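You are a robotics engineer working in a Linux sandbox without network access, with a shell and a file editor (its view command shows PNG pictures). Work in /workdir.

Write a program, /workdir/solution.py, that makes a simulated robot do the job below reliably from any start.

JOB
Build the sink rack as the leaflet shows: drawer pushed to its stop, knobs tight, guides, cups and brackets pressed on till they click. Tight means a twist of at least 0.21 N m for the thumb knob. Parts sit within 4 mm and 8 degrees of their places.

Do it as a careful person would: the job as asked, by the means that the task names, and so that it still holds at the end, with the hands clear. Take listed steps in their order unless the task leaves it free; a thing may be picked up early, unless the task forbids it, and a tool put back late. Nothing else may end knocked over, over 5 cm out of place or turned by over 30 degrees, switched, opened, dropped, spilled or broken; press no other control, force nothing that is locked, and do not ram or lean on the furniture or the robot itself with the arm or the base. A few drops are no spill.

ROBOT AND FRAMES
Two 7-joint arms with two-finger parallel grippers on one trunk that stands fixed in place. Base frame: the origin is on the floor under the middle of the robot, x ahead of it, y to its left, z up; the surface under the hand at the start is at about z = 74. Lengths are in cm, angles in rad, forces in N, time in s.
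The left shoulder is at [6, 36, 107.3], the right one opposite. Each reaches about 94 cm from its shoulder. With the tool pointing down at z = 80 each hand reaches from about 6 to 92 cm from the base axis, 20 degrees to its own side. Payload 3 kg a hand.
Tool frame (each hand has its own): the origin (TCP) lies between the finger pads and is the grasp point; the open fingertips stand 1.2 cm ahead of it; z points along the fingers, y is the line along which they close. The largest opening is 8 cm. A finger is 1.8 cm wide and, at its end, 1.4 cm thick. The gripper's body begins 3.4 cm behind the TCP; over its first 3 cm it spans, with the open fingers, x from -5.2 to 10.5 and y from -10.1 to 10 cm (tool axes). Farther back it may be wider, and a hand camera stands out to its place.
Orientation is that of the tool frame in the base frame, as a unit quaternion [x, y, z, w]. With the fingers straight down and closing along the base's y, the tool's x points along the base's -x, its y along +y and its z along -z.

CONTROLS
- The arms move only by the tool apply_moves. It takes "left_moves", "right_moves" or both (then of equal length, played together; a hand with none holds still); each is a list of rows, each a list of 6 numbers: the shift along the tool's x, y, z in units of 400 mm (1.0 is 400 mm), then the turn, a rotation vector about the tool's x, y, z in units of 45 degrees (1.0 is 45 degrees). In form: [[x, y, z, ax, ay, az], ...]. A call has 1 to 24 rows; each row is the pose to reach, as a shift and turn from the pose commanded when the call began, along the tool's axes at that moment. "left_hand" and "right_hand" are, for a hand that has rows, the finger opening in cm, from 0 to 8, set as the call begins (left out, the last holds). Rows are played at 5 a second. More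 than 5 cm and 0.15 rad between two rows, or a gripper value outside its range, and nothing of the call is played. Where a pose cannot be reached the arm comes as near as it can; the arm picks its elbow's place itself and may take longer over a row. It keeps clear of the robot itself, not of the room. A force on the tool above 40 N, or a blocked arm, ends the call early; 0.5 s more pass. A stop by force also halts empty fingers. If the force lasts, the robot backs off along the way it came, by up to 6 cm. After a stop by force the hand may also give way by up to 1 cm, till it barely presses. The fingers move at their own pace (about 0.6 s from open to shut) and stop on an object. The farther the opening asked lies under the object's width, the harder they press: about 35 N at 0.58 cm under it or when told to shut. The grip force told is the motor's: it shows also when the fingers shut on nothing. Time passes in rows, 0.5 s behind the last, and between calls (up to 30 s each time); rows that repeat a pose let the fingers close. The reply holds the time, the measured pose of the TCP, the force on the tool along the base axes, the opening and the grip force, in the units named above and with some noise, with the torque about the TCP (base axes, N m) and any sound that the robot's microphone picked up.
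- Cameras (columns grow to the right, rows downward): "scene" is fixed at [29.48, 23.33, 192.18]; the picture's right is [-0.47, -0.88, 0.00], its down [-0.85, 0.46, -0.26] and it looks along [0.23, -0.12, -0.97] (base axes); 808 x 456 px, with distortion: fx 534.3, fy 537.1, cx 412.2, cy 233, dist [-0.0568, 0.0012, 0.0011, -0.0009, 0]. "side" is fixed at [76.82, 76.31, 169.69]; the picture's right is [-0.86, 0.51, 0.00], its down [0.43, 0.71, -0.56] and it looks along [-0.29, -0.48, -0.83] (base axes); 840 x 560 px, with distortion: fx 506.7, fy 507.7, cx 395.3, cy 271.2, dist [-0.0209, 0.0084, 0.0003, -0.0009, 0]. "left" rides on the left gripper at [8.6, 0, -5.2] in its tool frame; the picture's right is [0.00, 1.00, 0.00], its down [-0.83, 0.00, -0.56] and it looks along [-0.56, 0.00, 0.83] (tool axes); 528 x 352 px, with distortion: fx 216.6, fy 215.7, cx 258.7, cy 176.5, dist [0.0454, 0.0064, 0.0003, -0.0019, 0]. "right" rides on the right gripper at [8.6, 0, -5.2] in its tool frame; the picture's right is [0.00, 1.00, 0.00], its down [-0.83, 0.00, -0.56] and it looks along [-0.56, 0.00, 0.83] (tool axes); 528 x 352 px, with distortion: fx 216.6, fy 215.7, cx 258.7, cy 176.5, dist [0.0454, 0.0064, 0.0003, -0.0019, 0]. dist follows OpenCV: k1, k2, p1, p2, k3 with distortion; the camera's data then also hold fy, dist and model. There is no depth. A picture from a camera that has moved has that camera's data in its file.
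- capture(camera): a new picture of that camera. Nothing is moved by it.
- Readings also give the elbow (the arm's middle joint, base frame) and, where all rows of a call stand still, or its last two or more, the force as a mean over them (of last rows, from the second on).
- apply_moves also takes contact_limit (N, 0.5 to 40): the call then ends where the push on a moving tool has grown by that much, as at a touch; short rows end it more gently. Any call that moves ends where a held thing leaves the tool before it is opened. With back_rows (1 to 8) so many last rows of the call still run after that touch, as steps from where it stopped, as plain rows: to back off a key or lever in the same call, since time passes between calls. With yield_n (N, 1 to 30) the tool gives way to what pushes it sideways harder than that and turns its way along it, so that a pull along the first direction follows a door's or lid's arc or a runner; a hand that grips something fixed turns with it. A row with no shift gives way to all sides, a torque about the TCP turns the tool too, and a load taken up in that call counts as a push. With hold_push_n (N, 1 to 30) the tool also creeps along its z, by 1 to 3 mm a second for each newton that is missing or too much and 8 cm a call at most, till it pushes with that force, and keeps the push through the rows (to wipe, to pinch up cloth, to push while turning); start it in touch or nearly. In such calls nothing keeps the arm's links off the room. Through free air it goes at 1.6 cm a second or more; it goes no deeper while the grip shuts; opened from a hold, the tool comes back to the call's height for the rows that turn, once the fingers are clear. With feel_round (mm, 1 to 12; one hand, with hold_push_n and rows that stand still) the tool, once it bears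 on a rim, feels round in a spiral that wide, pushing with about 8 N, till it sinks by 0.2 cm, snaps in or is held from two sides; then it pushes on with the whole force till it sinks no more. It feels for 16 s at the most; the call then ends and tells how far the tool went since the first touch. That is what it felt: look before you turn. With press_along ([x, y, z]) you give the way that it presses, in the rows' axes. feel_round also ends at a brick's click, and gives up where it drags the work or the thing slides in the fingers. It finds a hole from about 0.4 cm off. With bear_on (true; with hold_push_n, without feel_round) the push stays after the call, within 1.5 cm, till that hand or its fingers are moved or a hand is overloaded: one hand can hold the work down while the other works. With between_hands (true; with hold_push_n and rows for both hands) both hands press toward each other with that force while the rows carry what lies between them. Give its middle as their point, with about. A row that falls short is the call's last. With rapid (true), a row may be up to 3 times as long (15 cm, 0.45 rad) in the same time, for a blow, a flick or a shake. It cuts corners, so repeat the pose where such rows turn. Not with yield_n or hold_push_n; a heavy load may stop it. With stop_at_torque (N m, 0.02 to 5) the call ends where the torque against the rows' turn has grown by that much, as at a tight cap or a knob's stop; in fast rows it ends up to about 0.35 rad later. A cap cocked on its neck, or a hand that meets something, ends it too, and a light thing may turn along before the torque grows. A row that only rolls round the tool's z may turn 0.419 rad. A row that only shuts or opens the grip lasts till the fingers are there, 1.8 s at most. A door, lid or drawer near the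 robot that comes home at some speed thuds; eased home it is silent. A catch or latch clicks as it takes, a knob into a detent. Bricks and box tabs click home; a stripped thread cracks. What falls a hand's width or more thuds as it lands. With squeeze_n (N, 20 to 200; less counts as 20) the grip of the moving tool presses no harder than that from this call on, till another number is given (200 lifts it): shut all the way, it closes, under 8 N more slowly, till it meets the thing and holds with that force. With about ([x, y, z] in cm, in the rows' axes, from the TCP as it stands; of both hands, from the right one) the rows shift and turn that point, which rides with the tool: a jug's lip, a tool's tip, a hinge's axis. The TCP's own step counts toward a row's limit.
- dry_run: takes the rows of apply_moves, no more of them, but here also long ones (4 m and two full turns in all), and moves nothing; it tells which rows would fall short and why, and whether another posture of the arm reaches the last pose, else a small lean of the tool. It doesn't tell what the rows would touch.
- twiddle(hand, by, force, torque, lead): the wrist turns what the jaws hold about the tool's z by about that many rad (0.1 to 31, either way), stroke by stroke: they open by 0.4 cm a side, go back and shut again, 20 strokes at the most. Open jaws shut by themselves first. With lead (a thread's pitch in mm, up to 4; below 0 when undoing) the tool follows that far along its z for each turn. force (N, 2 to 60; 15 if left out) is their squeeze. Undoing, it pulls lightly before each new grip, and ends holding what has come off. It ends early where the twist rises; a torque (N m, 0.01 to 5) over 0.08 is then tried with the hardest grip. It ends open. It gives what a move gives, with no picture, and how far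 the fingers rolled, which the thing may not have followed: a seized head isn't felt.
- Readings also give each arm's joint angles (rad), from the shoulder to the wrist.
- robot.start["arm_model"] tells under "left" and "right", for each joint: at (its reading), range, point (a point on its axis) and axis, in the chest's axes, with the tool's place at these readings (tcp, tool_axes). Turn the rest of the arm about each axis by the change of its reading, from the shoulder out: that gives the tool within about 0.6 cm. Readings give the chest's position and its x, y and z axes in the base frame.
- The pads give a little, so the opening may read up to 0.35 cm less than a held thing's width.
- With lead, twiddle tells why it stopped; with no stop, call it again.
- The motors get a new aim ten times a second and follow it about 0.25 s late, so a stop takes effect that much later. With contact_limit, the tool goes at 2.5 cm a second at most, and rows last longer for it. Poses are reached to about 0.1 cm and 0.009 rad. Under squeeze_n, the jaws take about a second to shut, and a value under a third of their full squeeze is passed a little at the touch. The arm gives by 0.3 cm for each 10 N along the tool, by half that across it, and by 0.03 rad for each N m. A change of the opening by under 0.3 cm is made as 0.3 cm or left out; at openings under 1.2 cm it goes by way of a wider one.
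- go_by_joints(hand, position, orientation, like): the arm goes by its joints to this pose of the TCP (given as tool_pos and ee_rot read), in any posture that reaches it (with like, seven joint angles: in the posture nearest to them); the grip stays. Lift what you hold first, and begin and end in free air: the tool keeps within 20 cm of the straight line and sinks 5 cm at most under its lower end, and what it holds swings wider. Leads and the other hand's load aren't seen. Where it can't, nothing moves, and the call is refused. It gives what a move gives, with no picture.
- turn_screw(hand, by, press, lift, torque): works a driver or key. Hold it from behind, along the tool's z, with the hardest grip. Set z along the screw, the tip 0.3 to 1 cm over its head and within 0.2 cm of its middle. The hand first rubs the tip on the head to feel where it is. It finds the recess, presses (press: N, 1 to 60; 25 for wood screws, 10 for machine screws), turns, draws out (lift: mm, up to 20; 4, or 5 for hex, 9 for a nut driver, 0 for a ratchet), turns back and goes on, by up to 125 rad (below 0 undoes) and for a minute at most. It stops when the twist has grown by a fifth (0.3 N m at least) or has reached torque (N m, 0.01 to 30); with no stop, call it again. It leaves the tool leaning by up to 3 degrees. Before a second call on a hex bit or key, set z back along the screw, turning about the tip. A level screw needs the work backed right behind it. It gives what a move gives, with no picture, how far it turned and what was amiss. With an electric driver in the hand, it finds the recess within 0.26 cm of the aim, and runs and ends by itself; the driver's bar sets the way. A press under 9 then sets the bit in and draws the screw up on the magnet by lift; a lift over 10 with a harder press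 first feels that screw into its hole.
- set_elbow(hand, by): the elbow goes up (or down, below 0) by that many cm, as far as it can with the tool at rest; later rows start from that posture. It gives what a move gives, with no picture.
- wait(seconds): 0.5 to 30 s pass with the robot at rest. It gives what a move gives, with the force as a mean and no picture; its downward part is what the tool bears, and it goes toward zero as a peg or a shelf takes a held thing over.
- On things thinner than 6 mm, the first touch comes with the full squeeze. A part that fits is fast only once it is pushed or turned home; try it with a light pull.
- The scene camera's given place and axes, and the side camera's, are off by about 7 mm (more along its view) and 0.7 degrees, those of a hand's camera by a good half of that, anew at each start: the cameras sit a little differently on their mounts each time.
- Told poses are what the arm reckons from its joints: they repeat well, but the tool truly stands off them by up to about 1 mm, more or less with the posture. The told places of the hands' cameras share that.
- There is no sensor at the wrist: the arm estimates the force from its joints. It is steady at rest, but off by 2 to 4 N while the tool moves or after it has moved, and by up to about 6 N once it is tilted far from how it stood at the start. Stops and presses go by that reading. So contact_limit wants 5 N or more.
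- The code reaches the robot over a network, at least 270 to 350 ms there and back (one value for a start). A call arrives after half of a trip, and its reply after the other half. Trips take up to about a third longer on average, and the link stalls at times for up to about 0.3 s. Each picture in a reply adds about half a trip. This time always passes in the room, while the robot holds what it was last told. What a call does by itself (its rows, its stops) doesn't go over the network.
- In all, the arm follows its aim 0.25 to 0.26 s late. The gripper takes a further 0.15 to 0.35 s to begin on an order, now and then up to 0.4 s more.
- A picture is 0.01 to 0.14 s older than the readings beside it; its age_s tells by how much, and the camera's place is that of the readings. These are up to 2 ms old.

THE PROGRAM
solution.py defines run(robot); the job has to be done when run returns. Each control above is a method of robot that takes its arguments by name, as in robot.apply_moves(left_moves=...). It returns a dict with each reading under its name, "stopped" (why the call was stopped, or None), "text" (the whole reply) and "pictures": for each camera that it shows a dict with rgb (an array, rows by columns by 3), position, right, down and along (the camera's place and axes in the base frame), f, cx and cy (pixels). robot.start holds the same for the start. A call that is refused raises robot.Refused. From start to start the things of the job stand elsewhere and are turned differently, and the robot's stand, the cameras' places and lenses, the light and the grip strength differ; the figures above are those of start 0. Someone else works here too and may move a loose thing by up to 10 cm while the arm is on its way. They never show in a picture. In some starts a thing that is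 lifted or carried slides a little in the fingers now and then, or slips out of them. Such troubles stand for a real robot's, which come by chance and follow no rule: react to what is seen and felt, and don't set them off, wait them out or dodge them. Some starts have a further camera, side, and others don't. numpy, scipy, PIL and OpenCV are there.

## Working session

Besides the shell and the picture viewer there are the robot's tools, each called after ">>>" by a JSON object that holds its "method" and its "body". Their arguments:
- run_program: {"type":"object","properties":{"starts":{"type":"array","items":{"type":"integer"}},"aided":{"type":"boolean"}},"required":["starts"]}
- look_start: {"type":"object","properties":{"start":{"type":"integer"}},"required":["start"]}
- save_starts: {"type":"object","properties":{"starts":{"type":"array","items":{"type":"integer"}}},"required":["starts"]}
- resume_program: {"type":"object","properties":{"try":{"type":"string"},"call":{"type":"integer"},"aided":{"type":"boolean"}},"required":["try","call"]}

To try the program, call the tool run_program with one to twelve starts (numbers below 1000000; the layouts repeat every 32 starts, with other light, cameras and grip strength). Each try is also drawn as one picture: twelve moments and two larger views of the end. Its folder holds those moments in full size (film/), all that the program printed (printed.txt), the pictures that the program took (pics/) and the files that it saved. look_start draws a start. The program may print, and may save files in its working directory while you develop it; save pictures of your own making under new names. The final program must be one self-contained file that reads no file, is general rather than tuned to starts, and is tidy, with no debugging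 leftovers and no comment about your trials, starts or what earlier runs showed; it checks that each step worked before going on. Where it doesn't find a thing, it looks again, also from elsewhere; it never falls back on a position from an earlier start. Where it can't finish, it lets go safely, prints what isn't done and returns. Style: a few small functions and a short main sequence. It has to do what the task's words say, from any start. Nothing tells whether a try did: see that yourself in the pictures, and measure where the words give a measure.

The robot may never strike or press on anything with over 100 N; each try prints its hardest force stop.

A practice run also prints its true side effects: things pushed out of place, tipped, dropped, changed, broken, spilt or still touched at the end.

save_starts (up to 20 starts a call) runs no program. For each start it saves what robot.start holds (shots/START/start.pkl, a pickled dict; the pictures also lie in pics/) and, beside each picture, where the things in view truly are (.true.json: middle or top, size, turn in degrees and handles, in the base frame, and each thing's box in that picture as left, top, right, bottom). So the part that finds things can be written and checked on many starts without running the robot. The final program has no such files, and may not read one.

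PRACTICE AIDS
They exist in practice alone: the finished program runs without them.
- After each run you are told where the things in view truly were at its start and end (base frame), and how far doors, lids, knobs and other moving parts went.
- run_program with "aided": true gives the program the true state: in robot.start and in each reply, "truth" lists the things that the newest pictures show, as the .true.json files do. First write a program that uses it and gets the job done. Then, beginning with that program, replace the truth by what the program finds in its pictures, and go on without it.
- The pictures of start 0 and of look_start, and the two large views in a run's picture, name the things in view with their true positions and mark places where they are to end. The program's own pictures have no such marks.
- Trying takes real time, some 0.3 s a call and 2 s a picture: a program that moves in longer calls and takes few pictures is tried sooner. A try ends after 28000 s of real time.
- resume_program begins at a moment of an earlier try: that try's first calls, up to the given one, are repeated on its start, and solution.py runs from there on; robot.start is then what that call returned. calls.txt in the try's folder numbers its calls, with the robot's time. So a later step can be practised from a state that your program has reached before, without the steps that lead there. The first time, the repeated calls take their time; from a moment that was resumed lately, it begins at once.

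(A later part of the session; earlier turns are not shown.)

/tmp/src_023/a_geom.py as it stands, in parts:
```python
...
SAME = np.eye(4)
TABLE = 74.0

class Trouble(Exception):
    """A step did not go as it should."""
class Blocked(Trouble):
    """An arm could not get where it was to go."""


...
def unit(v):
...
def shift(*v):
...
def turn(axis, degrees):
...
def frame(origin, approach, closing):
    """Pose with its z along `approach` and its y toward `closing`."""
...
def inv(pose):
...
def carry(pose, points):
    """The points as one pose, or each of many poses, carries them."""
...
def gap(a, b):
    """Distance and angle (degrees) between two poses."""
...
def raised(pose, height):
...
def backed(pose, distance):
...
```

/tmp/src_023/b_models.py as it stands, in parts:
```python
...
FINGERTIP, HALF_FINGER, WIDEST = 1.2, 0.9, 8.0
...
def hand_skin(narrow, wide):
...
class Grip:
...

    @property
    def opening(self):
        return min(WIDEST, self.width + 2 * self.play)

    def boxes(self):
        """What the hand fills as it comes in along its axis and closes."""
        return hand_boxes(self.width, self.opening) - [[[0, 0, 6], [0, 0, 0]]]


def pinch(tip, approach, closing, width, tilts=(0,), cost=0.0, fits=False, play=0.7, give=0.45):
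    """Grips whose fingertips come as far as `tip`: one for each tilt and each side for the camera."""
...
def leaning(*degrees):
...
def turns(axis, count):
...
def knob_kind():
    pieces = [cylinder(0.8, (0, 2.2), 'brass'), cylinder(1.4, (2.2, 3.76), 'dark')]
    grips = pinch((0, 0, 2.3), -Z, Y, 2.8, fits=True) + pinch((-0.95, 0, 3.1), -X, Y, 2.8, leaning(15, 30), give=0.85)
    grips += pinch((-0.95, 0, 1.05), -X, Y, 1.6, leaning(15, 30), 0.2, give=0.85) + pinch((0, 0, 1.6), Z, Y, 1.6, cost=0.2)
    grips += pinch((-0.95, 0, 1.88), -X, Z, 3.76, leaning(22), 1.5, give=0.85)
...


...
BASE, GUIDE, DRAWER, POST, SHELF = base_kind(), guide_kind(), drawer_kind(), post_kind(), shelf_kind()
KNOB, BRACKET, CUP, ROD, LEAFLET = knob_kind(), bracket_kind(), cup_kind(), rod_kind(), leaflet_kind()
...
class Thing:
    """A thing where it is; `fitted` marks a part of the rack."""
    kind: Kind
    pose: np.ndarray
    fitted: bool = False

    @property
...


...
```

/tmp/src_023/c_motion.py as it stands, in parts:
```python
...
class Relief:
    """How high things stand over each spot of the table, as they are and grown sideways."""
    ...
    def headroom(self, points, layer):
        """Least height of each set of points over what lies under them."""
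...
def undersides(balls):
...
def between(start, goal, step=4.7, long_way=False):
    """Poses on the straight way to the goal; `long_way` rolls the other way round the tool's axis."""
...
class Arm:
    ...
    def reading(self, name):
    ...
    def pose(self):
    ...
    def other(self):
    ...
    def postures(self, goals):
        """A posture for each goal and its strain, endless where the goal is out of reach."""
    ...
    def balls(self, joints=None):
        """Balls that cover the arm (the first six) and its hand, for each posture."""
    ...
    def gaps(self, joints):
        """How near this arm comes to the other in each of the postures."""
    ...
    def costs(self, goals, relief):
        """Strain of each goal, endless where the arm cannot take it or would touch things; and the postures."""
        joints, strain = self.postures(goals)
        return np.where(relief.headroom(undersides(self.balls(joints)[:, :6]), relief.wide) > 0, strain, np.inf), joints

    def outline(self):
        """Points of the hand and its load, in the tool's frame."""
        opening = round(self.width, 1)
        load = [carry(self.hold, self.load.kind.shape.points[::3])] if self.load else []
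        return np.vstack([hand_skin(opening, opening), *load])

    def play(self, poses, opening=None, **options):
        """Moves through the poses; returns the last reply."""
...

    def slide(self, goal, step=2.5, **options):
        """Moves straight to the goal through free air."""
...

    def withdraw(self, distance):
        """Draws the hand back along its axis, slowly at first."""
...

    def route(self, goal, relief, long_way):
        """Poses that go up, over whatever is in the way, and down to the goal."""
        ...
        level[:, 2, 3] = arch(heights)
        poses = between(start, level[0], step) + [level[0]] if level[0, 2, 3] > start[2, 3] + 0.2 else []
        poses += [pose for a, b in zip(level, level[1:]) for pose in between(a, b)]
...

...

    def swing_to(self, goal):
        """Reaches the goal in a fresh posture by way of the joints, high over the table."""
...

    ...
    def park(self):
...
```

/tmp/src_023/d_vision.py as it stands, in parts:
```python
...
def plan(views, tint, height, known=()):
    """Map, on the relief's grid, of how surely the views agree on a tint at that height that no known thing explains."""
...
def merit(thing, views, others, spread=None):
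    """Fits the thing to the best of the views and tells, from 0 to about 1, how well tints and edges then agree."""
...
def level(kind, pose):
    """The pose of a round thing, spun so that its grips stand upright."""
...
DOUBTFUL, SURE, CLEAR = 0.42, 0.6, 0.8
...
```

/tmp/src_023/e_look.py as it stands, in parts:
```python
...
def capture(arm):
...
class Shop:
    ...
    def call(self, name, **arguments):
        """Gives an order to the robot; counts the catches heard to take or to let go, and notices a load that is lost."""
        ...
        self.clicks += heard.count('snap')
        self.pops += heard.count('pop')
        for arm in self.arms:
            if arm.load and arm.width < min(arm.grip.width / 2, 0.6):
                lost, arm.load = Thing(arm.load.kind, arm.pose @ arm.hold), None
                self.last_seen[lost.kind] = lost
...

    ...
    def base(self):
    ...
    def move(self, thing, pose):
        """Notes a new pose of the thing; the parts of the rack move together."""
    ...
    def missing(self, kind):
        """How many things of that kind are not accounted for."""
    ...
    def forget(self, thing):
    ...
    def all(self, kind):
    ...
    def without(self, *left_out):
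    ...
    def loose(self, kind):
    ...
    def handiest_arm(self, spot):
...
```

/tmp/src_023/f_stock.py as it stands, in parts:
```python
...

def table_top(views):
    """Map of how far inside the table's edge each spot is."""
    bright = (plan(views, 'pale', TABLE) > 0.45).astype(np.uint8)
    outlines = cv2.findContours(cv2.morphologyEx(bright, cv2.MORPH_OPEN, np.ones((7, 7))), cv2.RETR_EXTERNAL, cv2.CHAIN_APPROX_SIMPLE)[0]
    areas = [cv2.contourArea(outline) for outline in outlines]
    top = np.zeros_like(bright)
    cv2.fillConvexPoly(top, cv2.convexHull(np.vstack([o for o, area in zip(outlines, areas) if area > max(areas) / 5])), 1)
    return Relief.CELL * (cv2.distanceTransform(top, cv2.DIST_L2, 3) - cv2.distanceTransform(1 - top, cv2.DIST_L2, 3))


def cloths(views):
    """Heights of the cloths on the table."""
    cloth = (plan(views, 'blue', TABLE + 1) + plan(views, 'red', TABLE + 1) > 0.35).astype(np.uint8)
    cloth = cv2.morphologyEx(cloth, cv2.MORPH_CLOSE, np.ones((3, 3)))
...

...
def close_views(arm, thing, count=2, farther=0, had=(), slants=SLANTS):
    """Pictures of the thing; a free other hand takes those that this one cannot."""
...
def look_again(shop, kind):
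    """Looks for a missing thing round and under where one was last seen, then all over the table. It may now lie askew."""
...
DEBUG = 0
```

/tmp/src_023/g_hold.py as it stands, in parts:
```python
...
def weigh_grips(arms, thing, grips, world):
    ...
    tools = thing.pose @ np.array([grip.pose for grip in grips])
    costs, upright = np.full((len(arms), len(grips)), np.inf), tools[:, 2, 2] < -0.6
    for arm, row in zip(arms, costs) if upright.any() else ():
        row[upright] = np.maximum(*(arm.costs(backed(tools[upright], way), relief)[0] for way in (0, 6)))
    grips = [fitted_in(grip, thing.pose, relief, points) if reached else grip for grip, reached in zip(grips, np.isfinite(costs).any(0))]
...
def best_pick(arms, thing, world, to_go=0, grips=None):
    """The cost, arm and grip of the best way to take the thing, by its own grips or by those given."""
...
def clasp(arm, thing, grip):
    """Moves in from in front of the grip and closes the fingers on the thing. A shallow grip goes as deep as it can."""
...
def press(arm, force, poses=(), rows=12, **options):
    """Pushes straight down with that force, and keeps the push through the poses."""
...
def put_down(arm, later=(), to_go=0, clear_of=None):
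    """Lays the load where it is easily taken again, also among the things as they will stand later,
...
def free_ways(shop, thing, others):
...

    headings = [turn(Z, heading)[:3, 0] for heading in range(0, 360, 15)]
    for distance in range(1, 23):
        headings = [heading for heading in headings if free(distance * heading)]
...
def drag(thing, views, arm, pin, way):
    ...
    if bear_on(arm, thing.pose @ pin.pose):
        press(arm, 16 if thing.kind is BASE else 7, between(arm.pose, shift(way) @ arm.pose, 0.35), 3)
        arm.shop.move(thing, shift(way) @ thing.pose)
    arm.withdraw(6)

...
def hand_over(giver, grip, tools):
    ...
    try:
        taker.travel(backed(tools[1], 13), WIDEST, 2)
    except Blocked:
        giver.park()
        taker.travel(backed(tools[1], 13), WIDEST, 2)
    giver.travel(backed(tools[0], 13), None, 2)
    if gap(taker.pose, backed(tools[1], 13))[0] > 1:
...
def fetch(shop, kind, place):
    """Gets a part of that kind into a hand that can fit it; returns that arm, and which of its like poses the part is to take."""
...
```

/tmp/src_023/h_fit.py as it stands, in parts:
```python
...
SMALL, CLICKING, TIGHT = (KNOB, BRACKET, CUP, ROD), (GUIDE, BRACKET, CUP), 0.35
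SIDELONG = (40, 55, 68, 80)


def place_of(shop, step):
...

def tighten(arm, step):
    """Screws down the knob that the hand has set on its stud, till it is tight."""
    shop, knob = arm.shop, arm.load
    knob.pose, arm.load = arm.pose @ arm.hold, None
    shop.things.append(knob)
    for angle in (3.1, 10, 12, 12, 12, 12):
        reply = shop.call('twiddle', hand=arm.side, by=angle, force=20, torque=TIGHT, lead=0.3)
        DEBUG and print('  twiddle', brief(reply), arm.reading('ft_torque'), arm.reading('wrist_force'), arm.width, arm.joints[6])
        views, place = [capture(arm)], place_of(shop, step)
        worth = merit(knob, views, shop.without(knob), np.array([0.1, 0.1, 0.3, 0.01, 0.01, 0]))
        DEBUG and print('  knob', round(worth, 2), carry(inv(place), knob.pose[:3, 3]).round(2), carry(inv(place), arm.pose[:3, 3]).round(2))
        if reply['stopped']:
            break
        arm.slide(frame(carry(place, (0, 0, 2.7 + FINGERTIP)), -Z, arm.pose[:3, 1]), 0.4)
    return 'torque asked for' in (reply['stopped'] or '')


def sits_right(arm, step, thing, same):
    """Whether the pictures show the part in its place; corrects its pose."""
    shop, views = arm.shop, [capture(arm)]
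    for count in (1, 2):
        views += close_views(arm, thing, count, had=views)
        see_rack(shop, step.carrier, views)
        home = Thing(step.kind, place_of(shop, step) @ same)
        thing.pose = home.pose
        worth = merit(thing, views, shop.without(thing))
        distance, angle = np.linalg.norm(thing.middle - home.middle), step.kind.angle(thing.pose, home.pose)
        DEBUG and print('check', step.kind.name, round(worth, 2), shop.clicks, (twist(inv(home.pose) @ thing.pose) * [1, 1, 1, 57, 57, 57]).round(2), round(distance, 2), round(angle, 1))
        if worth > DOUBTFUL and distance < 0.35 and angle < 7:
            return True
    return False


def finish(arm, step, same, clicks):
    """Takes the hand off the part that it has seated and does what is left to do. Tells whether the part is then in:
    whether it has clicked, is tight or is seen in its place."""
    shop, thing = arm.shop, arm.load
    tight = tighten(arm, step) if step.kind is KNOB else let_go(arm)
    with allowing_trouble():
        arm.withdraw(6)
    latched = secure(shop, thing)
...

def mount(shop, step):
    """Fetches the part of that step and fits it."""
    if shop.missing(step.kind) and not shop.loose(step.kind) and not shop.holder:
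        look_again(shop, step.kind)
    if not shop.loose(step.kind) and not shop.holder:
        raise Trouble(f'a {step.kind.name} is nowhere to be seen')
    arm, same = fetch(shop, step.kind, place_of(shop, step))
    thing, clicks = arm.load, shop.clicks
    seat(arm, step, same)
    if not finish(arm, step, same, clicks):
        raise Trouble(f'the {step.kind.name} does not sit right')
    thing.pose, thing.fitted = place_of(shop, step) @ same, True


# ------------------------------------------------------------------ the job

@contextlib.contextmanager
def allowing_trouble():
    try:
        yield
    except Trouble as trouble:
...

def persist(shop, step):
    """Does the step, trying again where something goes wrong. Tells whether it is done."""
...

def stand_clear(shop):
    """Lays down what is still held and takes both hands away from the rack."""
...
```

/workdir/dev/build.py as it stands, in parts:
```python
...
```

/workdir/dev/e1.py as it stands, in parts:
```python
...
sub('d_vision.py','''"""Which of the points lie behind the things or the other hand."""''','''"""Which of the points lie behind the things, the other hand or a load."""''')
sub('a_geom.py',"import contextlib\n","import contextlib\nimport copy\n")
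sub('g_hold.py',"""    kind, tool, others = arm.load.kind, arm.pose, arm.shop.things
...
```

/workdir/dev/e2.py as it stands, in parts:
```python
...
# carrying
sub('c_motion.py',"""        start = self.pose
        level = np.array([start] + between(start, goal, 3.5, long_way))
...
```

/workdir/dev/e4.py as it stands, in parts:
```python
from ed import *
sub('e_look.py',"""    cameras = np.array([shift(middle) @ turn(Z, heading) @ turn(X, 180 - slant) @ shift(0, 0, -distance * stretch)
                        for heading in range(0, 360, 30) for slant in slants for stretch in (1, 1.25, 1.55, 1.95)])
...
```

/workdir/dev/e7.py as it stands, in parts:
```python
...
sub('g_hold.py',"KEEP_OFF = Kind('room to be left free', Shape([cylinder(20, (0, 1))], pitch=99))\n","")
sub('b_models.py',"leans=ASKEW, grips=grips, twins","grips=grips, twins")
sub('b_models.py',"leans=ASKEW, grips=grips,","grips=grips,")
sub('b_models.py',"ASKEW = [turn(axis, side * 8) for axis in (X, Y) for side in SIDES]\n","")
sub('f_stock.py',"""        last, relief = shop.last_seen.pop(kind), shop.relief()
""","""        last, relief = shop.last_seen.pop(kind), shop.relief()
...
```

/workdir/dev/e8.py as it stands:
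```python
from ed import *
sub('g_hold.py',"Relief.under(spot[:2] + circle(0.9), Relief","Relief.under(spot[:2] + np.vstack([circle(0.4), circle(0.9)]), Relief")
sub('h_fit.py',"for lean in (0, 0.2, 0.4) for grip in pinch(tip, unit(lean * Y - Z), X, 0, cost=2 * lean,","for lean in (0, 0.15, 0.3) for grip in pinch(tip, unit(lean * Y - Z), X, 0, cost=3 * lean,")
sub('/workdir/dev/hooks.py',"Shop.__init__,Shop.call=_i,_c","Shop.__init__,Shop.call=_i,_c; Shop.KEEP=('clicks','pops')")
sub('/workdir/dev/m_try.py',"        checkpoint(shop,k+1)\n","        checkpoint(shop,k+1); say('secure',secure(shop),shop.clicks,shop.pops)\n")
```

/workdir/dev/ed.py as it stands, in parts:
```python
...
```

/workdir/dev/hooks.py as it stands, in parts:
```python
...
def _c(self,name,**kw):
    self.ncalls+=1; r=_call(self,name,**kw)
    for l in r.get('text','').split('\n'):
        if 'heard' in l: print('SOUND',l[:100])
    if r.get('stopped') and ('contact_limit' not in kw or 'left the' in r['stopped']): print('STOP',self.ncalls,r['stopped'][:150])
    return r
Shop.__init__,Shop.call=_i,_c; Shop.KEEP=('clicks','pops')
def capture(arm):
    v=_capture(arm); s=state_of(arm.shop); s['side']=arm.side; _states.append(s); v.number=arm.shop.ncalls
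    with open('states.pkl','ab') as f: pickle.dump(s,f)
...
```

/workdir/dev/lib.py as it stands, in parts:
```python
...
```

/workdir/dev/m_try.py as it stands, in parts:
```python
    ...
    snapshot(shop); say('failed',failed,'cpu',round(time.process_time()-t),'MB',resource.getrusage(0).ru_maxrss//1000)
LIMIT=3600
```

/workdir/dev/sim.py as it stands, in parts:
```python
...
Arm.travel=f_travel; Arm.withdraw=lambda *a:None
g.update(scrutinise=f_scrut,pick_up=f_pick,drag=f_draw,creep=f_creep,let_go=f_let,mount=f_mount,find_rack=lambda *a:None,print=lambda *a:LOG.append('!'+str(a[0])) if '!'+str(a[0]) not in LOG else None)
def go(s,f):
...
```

View /workdir/v/a.png

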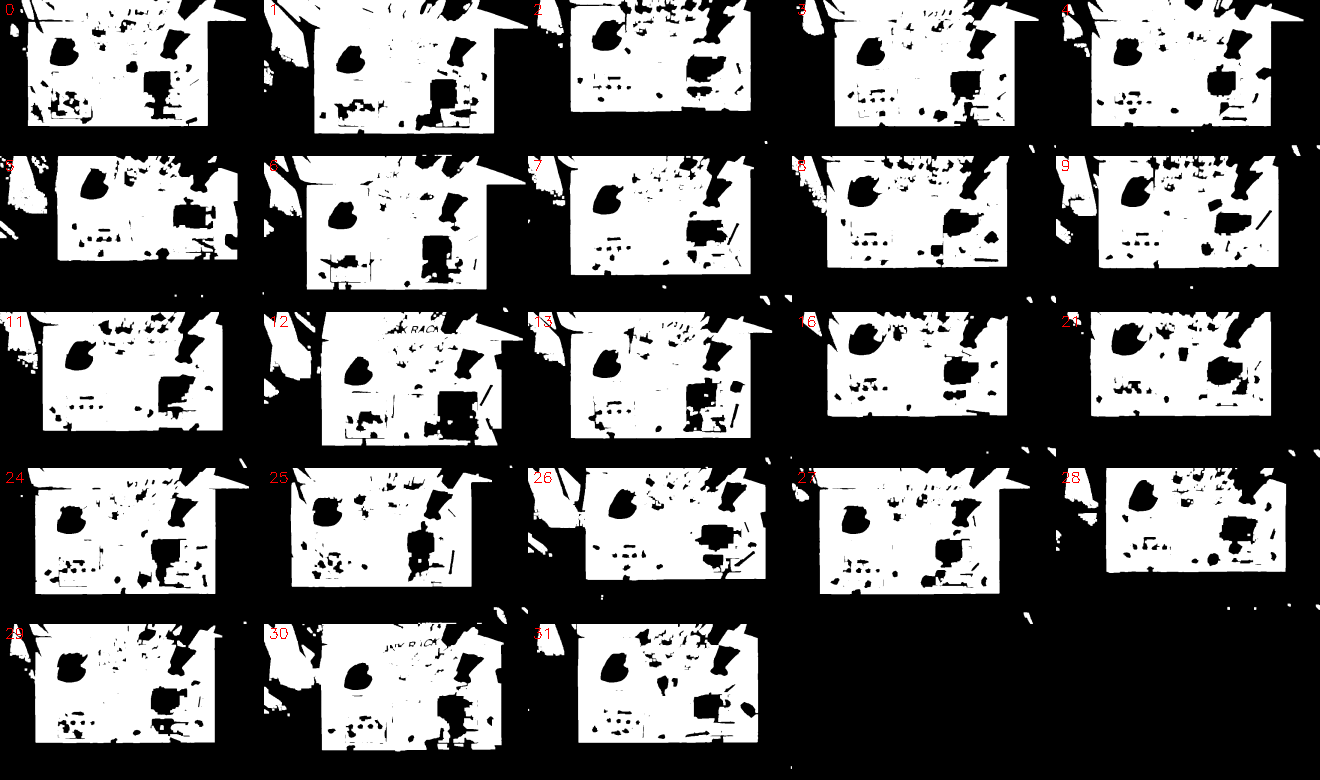

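```bash
cd /workdir && cat > /tmp/e.py <<'E'
import sys; sys.path.insert(0,'/workdir/dev')
from ed import *
# table and wall
cut('f_stock.py','def table_top(views):','def cloths(views):','''def table_top(views):
    """Map of how far inside the table's edge each spot is."""
    def steps(brightness):
        return np.convolve(brightness, np.repeat([1, -1], 8), 'same')

    bright, top = plan(views, 'pale', TABLE) > 0.45, np.zeros(Relief.SIZE, np.uint8)
    front, depth = steps(bright.mean(1))[10:250].argmax() + 10, int(TABLE_DEPTH / Relief.CELL)
    sides = steps(bright[front:front + depth // 2].mean(0))
    top[front:front + depth, sides[:Relief.SIZE[1] // 2].argmax():sides[:-10].argmin()] = 1
    return Relief.CELL * (cv2.distanceTransform(top, cv2.DIST_L2, 3) - cv2.distanceTransform(1 - top, cv2.DIST_L2, 3))


''')
sub('a_geom.py','TABLE = 74.0','TABLE, TABLE_DEPTH = 74.0, 70.0')
sub('a_geom.py','''    """An arm could not get where it was to go."""
''','''    """An arm has no way to where it was to go."""
''')
sub('e_look.py','''    @property
    def holder(self):''','''    @property
    def wall(self):
        """How far ahead the wall behind the table is, at the least."""
        return TABLE_DEPTH + (30 if self.table is None else Relief.CORNER[0] + Relief.CELL * (self.table.max(1) > 0).argmax())

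    @property
    def holder(self):''')
sub('c_motion.py','''        joints, strain = self.postures(goals)
        return np.where(relief.headroom(undersides(self.balls(joints)[:, :6]), relief.wide) > 0, strain, np.inf), joints
''','''        joints, strain = self.postures(goals)
        clear = relief.headroom(undersides(self.balls(joints)[:, :6]), relief.wide) > 0
        return np.where(clear & (backed(goals, 6)[:, 0, 3] < self.shop.wall - 15), strain, np.inf), joints
''')
# open fingers on the way
cut('c_motion.py','    def outline(self):','    def play(self','''    def outline(self):
        """Points of the hand and its load, or of the empty hand at any opening, in the tool's frame."""
        if not self.load:
            return hand_skin(0, WIDEST)
        return np.vstack([hand_skin(*[round(self.width, 1)] * 2), carry(self.hold, self.load.kind.shape.points[::3])])

''')
cut('c_motion.py','    def slide(self, goal','    def withdraw','''    def glide(self, poses, opening=None):
        """Moves through the poses in free air."""
        stopped = self.play(poses, opening)['stopped']
        if stopped:
            raise Trouble(f'the {self.side} arm was stopped: {stopped}')

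    def slide(self, goal, step=2.5, opening=None):
        self.glide(between(self.pose, goal, step), opening)

''')
cut('c_motion.py','        poses = between(start, level[0], step) + [level[0]]','    def swing_to','''        rise = between(start, level[0], step) + [level[0]] if level[0, 2, 3] > start[2, 3] + 0.2 else []
        poses = [pose for a, b in zip(level, level[1:]) for pose in between(a, b)]
        poses += [level[-1]] + between(level[-1], goal, 2.3) if level[-1, 2, 3] > goal[2, 3] + 0.01 else []
        return rise, poses, joints, miss

    def travel(self, goal, opening=None, clearance=3.0):
        """Takes the tool to the goal, clear of the things and of the other arm. The fingers open once they have room."""
        relief = self.shop.relief()
        rise, poses, joints, miss = way = self.route(goal, relief, False)
        if miss > 1:
            rise, poses, joints, miss = min(way, self.route(goal, relief, True), key=lambda way: way[-1])
        if self.gaps(joints).min() < min(clearance, self.gaps(self.joints[None])[0] - 0.5):
            if clearance < 1 or self.other.load or gap(self.other.pose, self.other.rest)[0] < 5:
                raise Blocked('the other arm is in the way')
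            self.other.park()
            return self.travel(goal, opening, clearance)
        if rise and (opening or 0) > self.width + 1:
            self.glide(rise)
            rise = []
        if miss > 3 or abs(self.joints[2]) > 1.4 and not self.shop.holder:
            self.play([self.pose], opening)
            self.swing_to(goal)
        else:
            self.glide(rise + poses + poses[-1:], opening)
        distance, angle = gap(self.pose, goal)
        if distance > 1 or angle > 3:
            self.swing_to(goal)

''')
sub('g_hold.py','''    costs, upright = np.full((len(arms), len(grips)), np.inf), tools[:, 2, 2] < -0.6
''','''    costs, upright = np.full((len(arms), len(grips)), np.inf), tools[:, 2, 2] < -0.6
    upright[upright] = relief.headroom(carry(backed(tools[upright], 6), hand_skin(WIDEST, WIDEST)[::2]), relief.near) > 0
''')
# knob grips
sub('b_models.py',"pinch((-0.95, 0, 3.1), -X, Y, 2.8, leaning(15, 30), give=0.85)","pinch((-0.95, 0, 3.1), -X, Y, 2.8, leaning(15, 30))")
sub('b_models.py',"leaning(15, 30), 0.2, give=0.85) + pinch((0, 0, 1.6)","leaning(15, 30), 0.2) + pinch((0, 0, 1.6)")
# loss
sub('e_look.py','''        self.pops += heard.count('pop')
''','''        self.pops += heard.count('pop')
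        if 'left the tool' in (reply.get('stopped') or ''):
            self.call('wait', seconds=1.5)
''')
# handover order
cut('g_hold.py','''    try:
        taker.travel(backed(tools[1], 13), WIDEST, 2)''','''    giver.travel(backed(tools[0], 13)''','''    with contextlib.suppress(Blocked):
        taker.travel(backed(tools[1], 13), WIDEST, 2)
''')
# blocked drags
sub('b_models.py','''    """A thing where it is; `fitted` marks a part of the rack."""
    kind: Kind
    pose: np.ndarray
    fitted: bool = False
''','''    """A thing where it is; `fitted` marks a part of the rack, `stuck` lists the headings in which it would not slide."""
    kind: Kind
    pose: np.ndarray
    fitted: bool = False
    stuck: list = field(default_factory=list)
''')
sub('g_hold.py','''    headings = [turn(Z, heading)[:3, 0] for heading in range(0, 360, 15)]
''','''    headings = [pose[:3, 0] for pose in turns(Z, 24) if all(pose[:3, 0] @ heading < 0.7 for heading in thing.stuck)]
''')
sub('g_hold.py','''        press(arm, 16 if thing.kind is BASE else 7, between(arm.pose, shift(way) @ arm.pose, 0.35), 3)
        arm.shop.move(thing, shift(way) @ thing.pose)
''','''        start = arm.pose
        if press(arm, 16 if thing.kind is BASE else 7, between(start, shift(way) @ start, 0.35), 3)['stopped']:
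            thing.stuck.append(unit(way))
        arm.shop.move(thing, shift(*(arm.pose - start)[:2, 3], 0) @ thing.pose)
''')
E
python /tmp/e.py; grep -n "slide(" src/*.py | grep -v "def " | grep "=" ; cat > /tmp/a.py <<'E'
import sys,re; sys.path.insert(0,'/workdir/dev')
from plan import *
for s,f in maps().items():
    run=int(f[14:17]); st=int(f.split('start')[1].split('/')[0])
    r=Run(run,st); views=[r.view(i) for i in range(12)]
    T=table_top(views); k=np.argwhere(T>0); lo,hi=k.min(0)*.2+Relief.CORNER,k.max(0)*.2+Relief.CORNER
    print(s,lo,hi,round(hi[1]-lo[1],1),flush=True)
    d=pickle.load(open(f,'rb')); d['table']=T.astype(np.float16); pickle.dump(d,open(f,'wb'))
E
python /tmp/a.py
```

```text
src/g_hold.py:132:    arm.slide(backed(goal, 2.8), 1.2, opening=grip.opening)
src/g_hold.py:247:    arm.slide(backed(tool, 2.8), 1.2, opening=0)
0 [ 34.8 -42.6] [104.6  77.2] 119.8
1 [ 30.  -57.4] [99.8 62.2] 119.6
2 [ 44.6 -52.6] [114.4  67.4] 120.0
3 [ 34.8 -52.4] [104.6  67.4] 119.8
4 [ 34.8 -47.4] [104.6  72.2] 119.6
5 [ 49.6 -62.4] [118.8  57.4] 119.8
6 [ 30.  -52.4] [99.8 67.2] 119.6
7 [ 39.8 -52.4] [109.6  67.4] 119.8
8 [ 44.6 -47.4] [114.4  72.4] 119.8
9 [ 44.4 -52.4] [114.2  67.4] 119.8
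11 [ 39.8 -52.4] [109.6  67.2] 119.6
12 [ 30.  -62.4] [99.8 57.2] 119.6
13 [ 34.8 -52.4] [104.6  67.2] 119.6
14 [ 34.8 -47.4] [104.6  72.2] 119.6
15 [ 39.8 -52.4] [109.6  67.2] 119.6
16 [ 49.6 -47.4] [118.8  72.2] 119.6
17 [ 44.6 -42.4] [114.4  77.2] 119.6
18 [ 29.8 -58. ] [99.6 62.4] 120.4
19 [ 44.6 -47.4] [114.4  72.4] 119.8
20 [ 44.6 -47.4] [114.4  72.4] 119.8
21 [ 49.8 -47.4] [118.8  72.4] 119.8
22 [ 39.8 -47.4] [109.6  72.2] 119.6
23 [ 44.8 -57.4] [114.6  62.4] 119.8
24 [ 35.  -47.6] [104.8  72.2] 119.8
25 [ 39.8 -42.4] [109.6  77.4] 119.8
26 [ 44.8 -62.4] [114.6  57.4] 119.8
27 [ 34.8 -42.4] [104.6  77.4] 119.8
28 [ 49.8 -57.2] [118.8  62.4] 119.6
29 [ 39.8 -47.2] [109.6  72.2] 119.4
30 [ 34.8 -62.2] [104.6  57.4] 119.6
31 [ 39.8 -57.4] [109.6  62.4] 119.8
```

```bash
cd /workdir && cat > /tmp/e.py <<'E'
import sys; sys.path.insert(0,'/workdir/dev')
from ed import *
cut('h_fit.py','def tighten(arm, step):','def sits_right','''def tighten(arm, step):
    """Screws down the knob that the hand holds on its stud. Tells whether it is tight."""
    shop, knob = arm.shop, arm.load
    knob.pose, knob.fitted, arm.load = place_of(shop, step), True, None
    shop.things.append(knob)
    for angle in (3.1, 10, 12, 12, 12, 12):
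        reply = shop.call('twiddle', hand=arm.side, by=angle, force=20, torque=TIGHT, lead=0.3)
        DEBUG and print('  twiddle', brief(reply), arm.reading('ft_torque'), arm.reading('wrist_force'), arm.width, arm.joints.round(2))
        if reply['stopped']:
            break
        see_rack(shop, SHELF, [capture(arm)])
        DEBUG and print('  knob', carry(inv(knob.pose), arm.pose[:3, 3]).round(2))
        arm.slide(frame(carry(knob.pose, (0, 0, 2.7 + FINGERTIP)), -Z, arm.pose[:3, 1]), 0.4)
    return 'torque asked for' in (reply['stopped'] or '')


def knob_on_stud(shop, step):
    """The knob that is seen to stand on the stud of that step, or None."""
    place = place_of(shop, step)
    for knob in shop.all(KNOB):
        if gap(knob.pose, place)[0] < 1.1 and KNOB.angle(knob.pose, place) < 15:
            knob.pose, knob.fitted = raised(place, 0.35), True
            if merit(knob, close_views(shop.handiest_arm(knob.middle), knob, 3), shop.without(knob), ON_STUD) > DOUBTFUL:
                return knob
            shop.forget(knob)
    return None


def grasp_in_place(shop, thing):
    """Closes a hand on a part of the rack as for fitting it; returns the arm."""
    cost, arm, grip = best_pick(shop.arms, thing, shop.things, grips=[grip for grip in thing.kind.grips if grip.fits])
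    if np.isinf(cost):
        raise Trouble(f'no hand can get at the {thing.kind.name}')
    arm.travel(backed(thing.pose @ grip.pose, 6), WIDEST)
    clasp(arm, thing, grip)
    shop.things.remove(thing)
    return arm


''')
sub('h_fit.py','''SIDELONG = (40, 55, 68, 80)
''','''SIDELONG, RACK_TOP, ON_STUD = (40, 55, 68, 80), TABLE + 19, np.array([0.15, 0.15, 0.3, 0, 0, 0])
''')
cut('h_fit.py','def mount(shop, step):','# ------------------------------------------------------------------ the job','''def mount(shop, step):
    """Fetches the part of that step and fits it. A knob that is already on its stud is only screwed on further."""
    if shop.missing(step.kind) and not shop.loose(step.kind) and not shop.holder:
        look_again(shop, step.kind)
    clicks = shop.clicks
    if knob := step.kind is KNOB and not shop.holder and knob_on_stud(shop, step):
        arm, same = grasp_in_place(shop, knob), SAME
    elif shop.loose(step.kind) or shop.holder:
        arm, same = fetch(shop, step.kind, place_of(shop, step))
        clicks = shop.clicks
        seat(arm, step, same)
    else:
        raise Trouble(f'a {step.kind.name} is nowhere to be seen')
    thing = arm.load
    if not finish(arm, step, same, clicks):
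        raise Trouble(f'the {step.kind.name} does not sit right')
    thing.pose, thing.fitted = place_of(shop, step) @ same, True


''')
cut('h_fit.py','def persist(shop, step):','def stand_clear','''def recover(shop, step):
    """Finds the rack again after a setback, with the hands higher than it is, as it may have been pushed."""
    ground, shop.ground = shop.ground, np.maximum(shop.ground, RACK_TOP)
    with allowing_trouble():
        find_rack(shop.holder.other if shop.holder else shop.handiest_arm(shop.base.middle), step.carrier)
    shop.ground = ground


def persist(shop, step):
    """Does the step, trying again where something goes wrong. Tells whether it is done."""
    for shop.setbacks in range(8):
        with allowing_trouble():
            if shop.jolted:
                recover(shop, step)
            if shop.holder and shop.holder.load.kind is not step.kind:
                put_down(shop.holder, finished(shop))
            if step.carrier is BASE and not shop.holder:
                make_room(shop)
            if step.kind in (GUIDE, DRAWER) and not shop.holder:
                bring_within_reach(shop)
            mount(shop, step)
            return True
    return False


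''')
E
python /tmp/e.py
```

```text
(no output)
```

```bash
cd /workdir && cat > /tmp/e.py <<'E'
import sys; sys.path.insert(0,'/workdir/dev')
from ed import *
sub('h_fit.py','''            if shop.jolted:
''','''            if shop.setbacks:
''')
sub('h_fit.py','''            if merit(knob, close_views(shop.handiest_arm(knob.middle), knob, 3), shop.without(knob), ON_STUD) > DOUBTFUL:
                return knob
            shop.forget(knob)
''','''            worth = merit(knob, close_views(shop.handiest_arm(knob.middle), knob, 3), shop.without(knob), ON_STUD)
            DEBUG and print('on stud', round(worth, 2), carry(inv(place), knob.pose[:3, 3]).round(2))
            if worth > DOUBTFUL:
                return knob
            shop.forget(knob)
            raise Trouble('the knob has come off its stud')
''')
sub('h_fit.py','''    if shop.missing(step.kind) and not shop.loose(step.kind) and not shop.holder:
        look_again(shop, step.kind)
    clicks = shop.clicks
''','''    if shop.missing(step.kind) and (step.kind in shop.last_seen or not shop.loose(step.kind)) and not shop.holder:
        look_again(shop, step.kind)
    clicks = shop.clicks
''')
sub('/workdir/dev/sim.py',"find_rack=lambda *a:None,","find_rack=lambda *a:None,recover=lambda *a:None,")
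sub('/workdir/dev/m_try.py',"LIMIT=3600","LIMIT=4200")
E
python /tmp/e.py; python dev/names.py; (timeout 500 python dev/sim.py 4 12 0 > /tmp/s1.txt 2>&1 &) ; timeout 500 python dev/sim.py 6 5 2 2>&1 | cut -c1-900; sleep 20; cat /tmp/s1.txt | cut -c1-900
```

```text
unused ['borrow', 'run']
args all 1253
args all 342
args all 1042
attr shop __dict__ 2396
6 (18s) aside cup[45 -22]>[59 37]; bracket[48 -34] w4.3 c5/13
5 (12s) aside cup[54 -13]>[80 48]; bracket[90 -29] w2.0 c2/16
2 (17s) aside knob[55  9]>[80 56]
4 (12s) bracket[74 -13] w1.1 c3/17
12 (15s) aside bracket[69 -7]>[72 18]; aside cup[41 -15]>[75 -50]; -guide
0 (17s) aside bracket[49 -3]>[41  7]; aside cup[73  8]>[73 68]
```

```bash
cd /workdir && cat > /tmp/e.py <<'E'
import sys; sys.path.insert(0,'/workdir/dev')
from ed import *
sub('/workdir/dev/hooks.py','''    self.ncalls+=1; r=_call(self,name,**kw)
''','''    self.ncalls+=1
    try: r=_call(self,name,**kw)
    finally:
        R=self.readings
        with open('trace.txt','a') as f:
            for s in ('left','right'):
                if s+'_moves' in kw or kw.get('hand')==s: builtins.print(self.ncalls,round(R['clock'],1),name,s,len(kw.get(s+'_moves',())),R[s+'_tool_pos'],R[s+'_ee_rot'],R[s+'_joint angles'],R[s+'_wrist_force'],R[s+'_width'],file=f)
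''')
E
python /tmp/e.py; python dev/build.py dev/hooks.py dev/m_try.py; (nohup python dev/sim.py 1 3 7 8 9 11 13 14 15 17 18 19 20 21 22 23 24 25 26 27 28 29 30 31 16 > /tmp/sim_all.txt 2>&1 &)
```

```text
2491 lines
```

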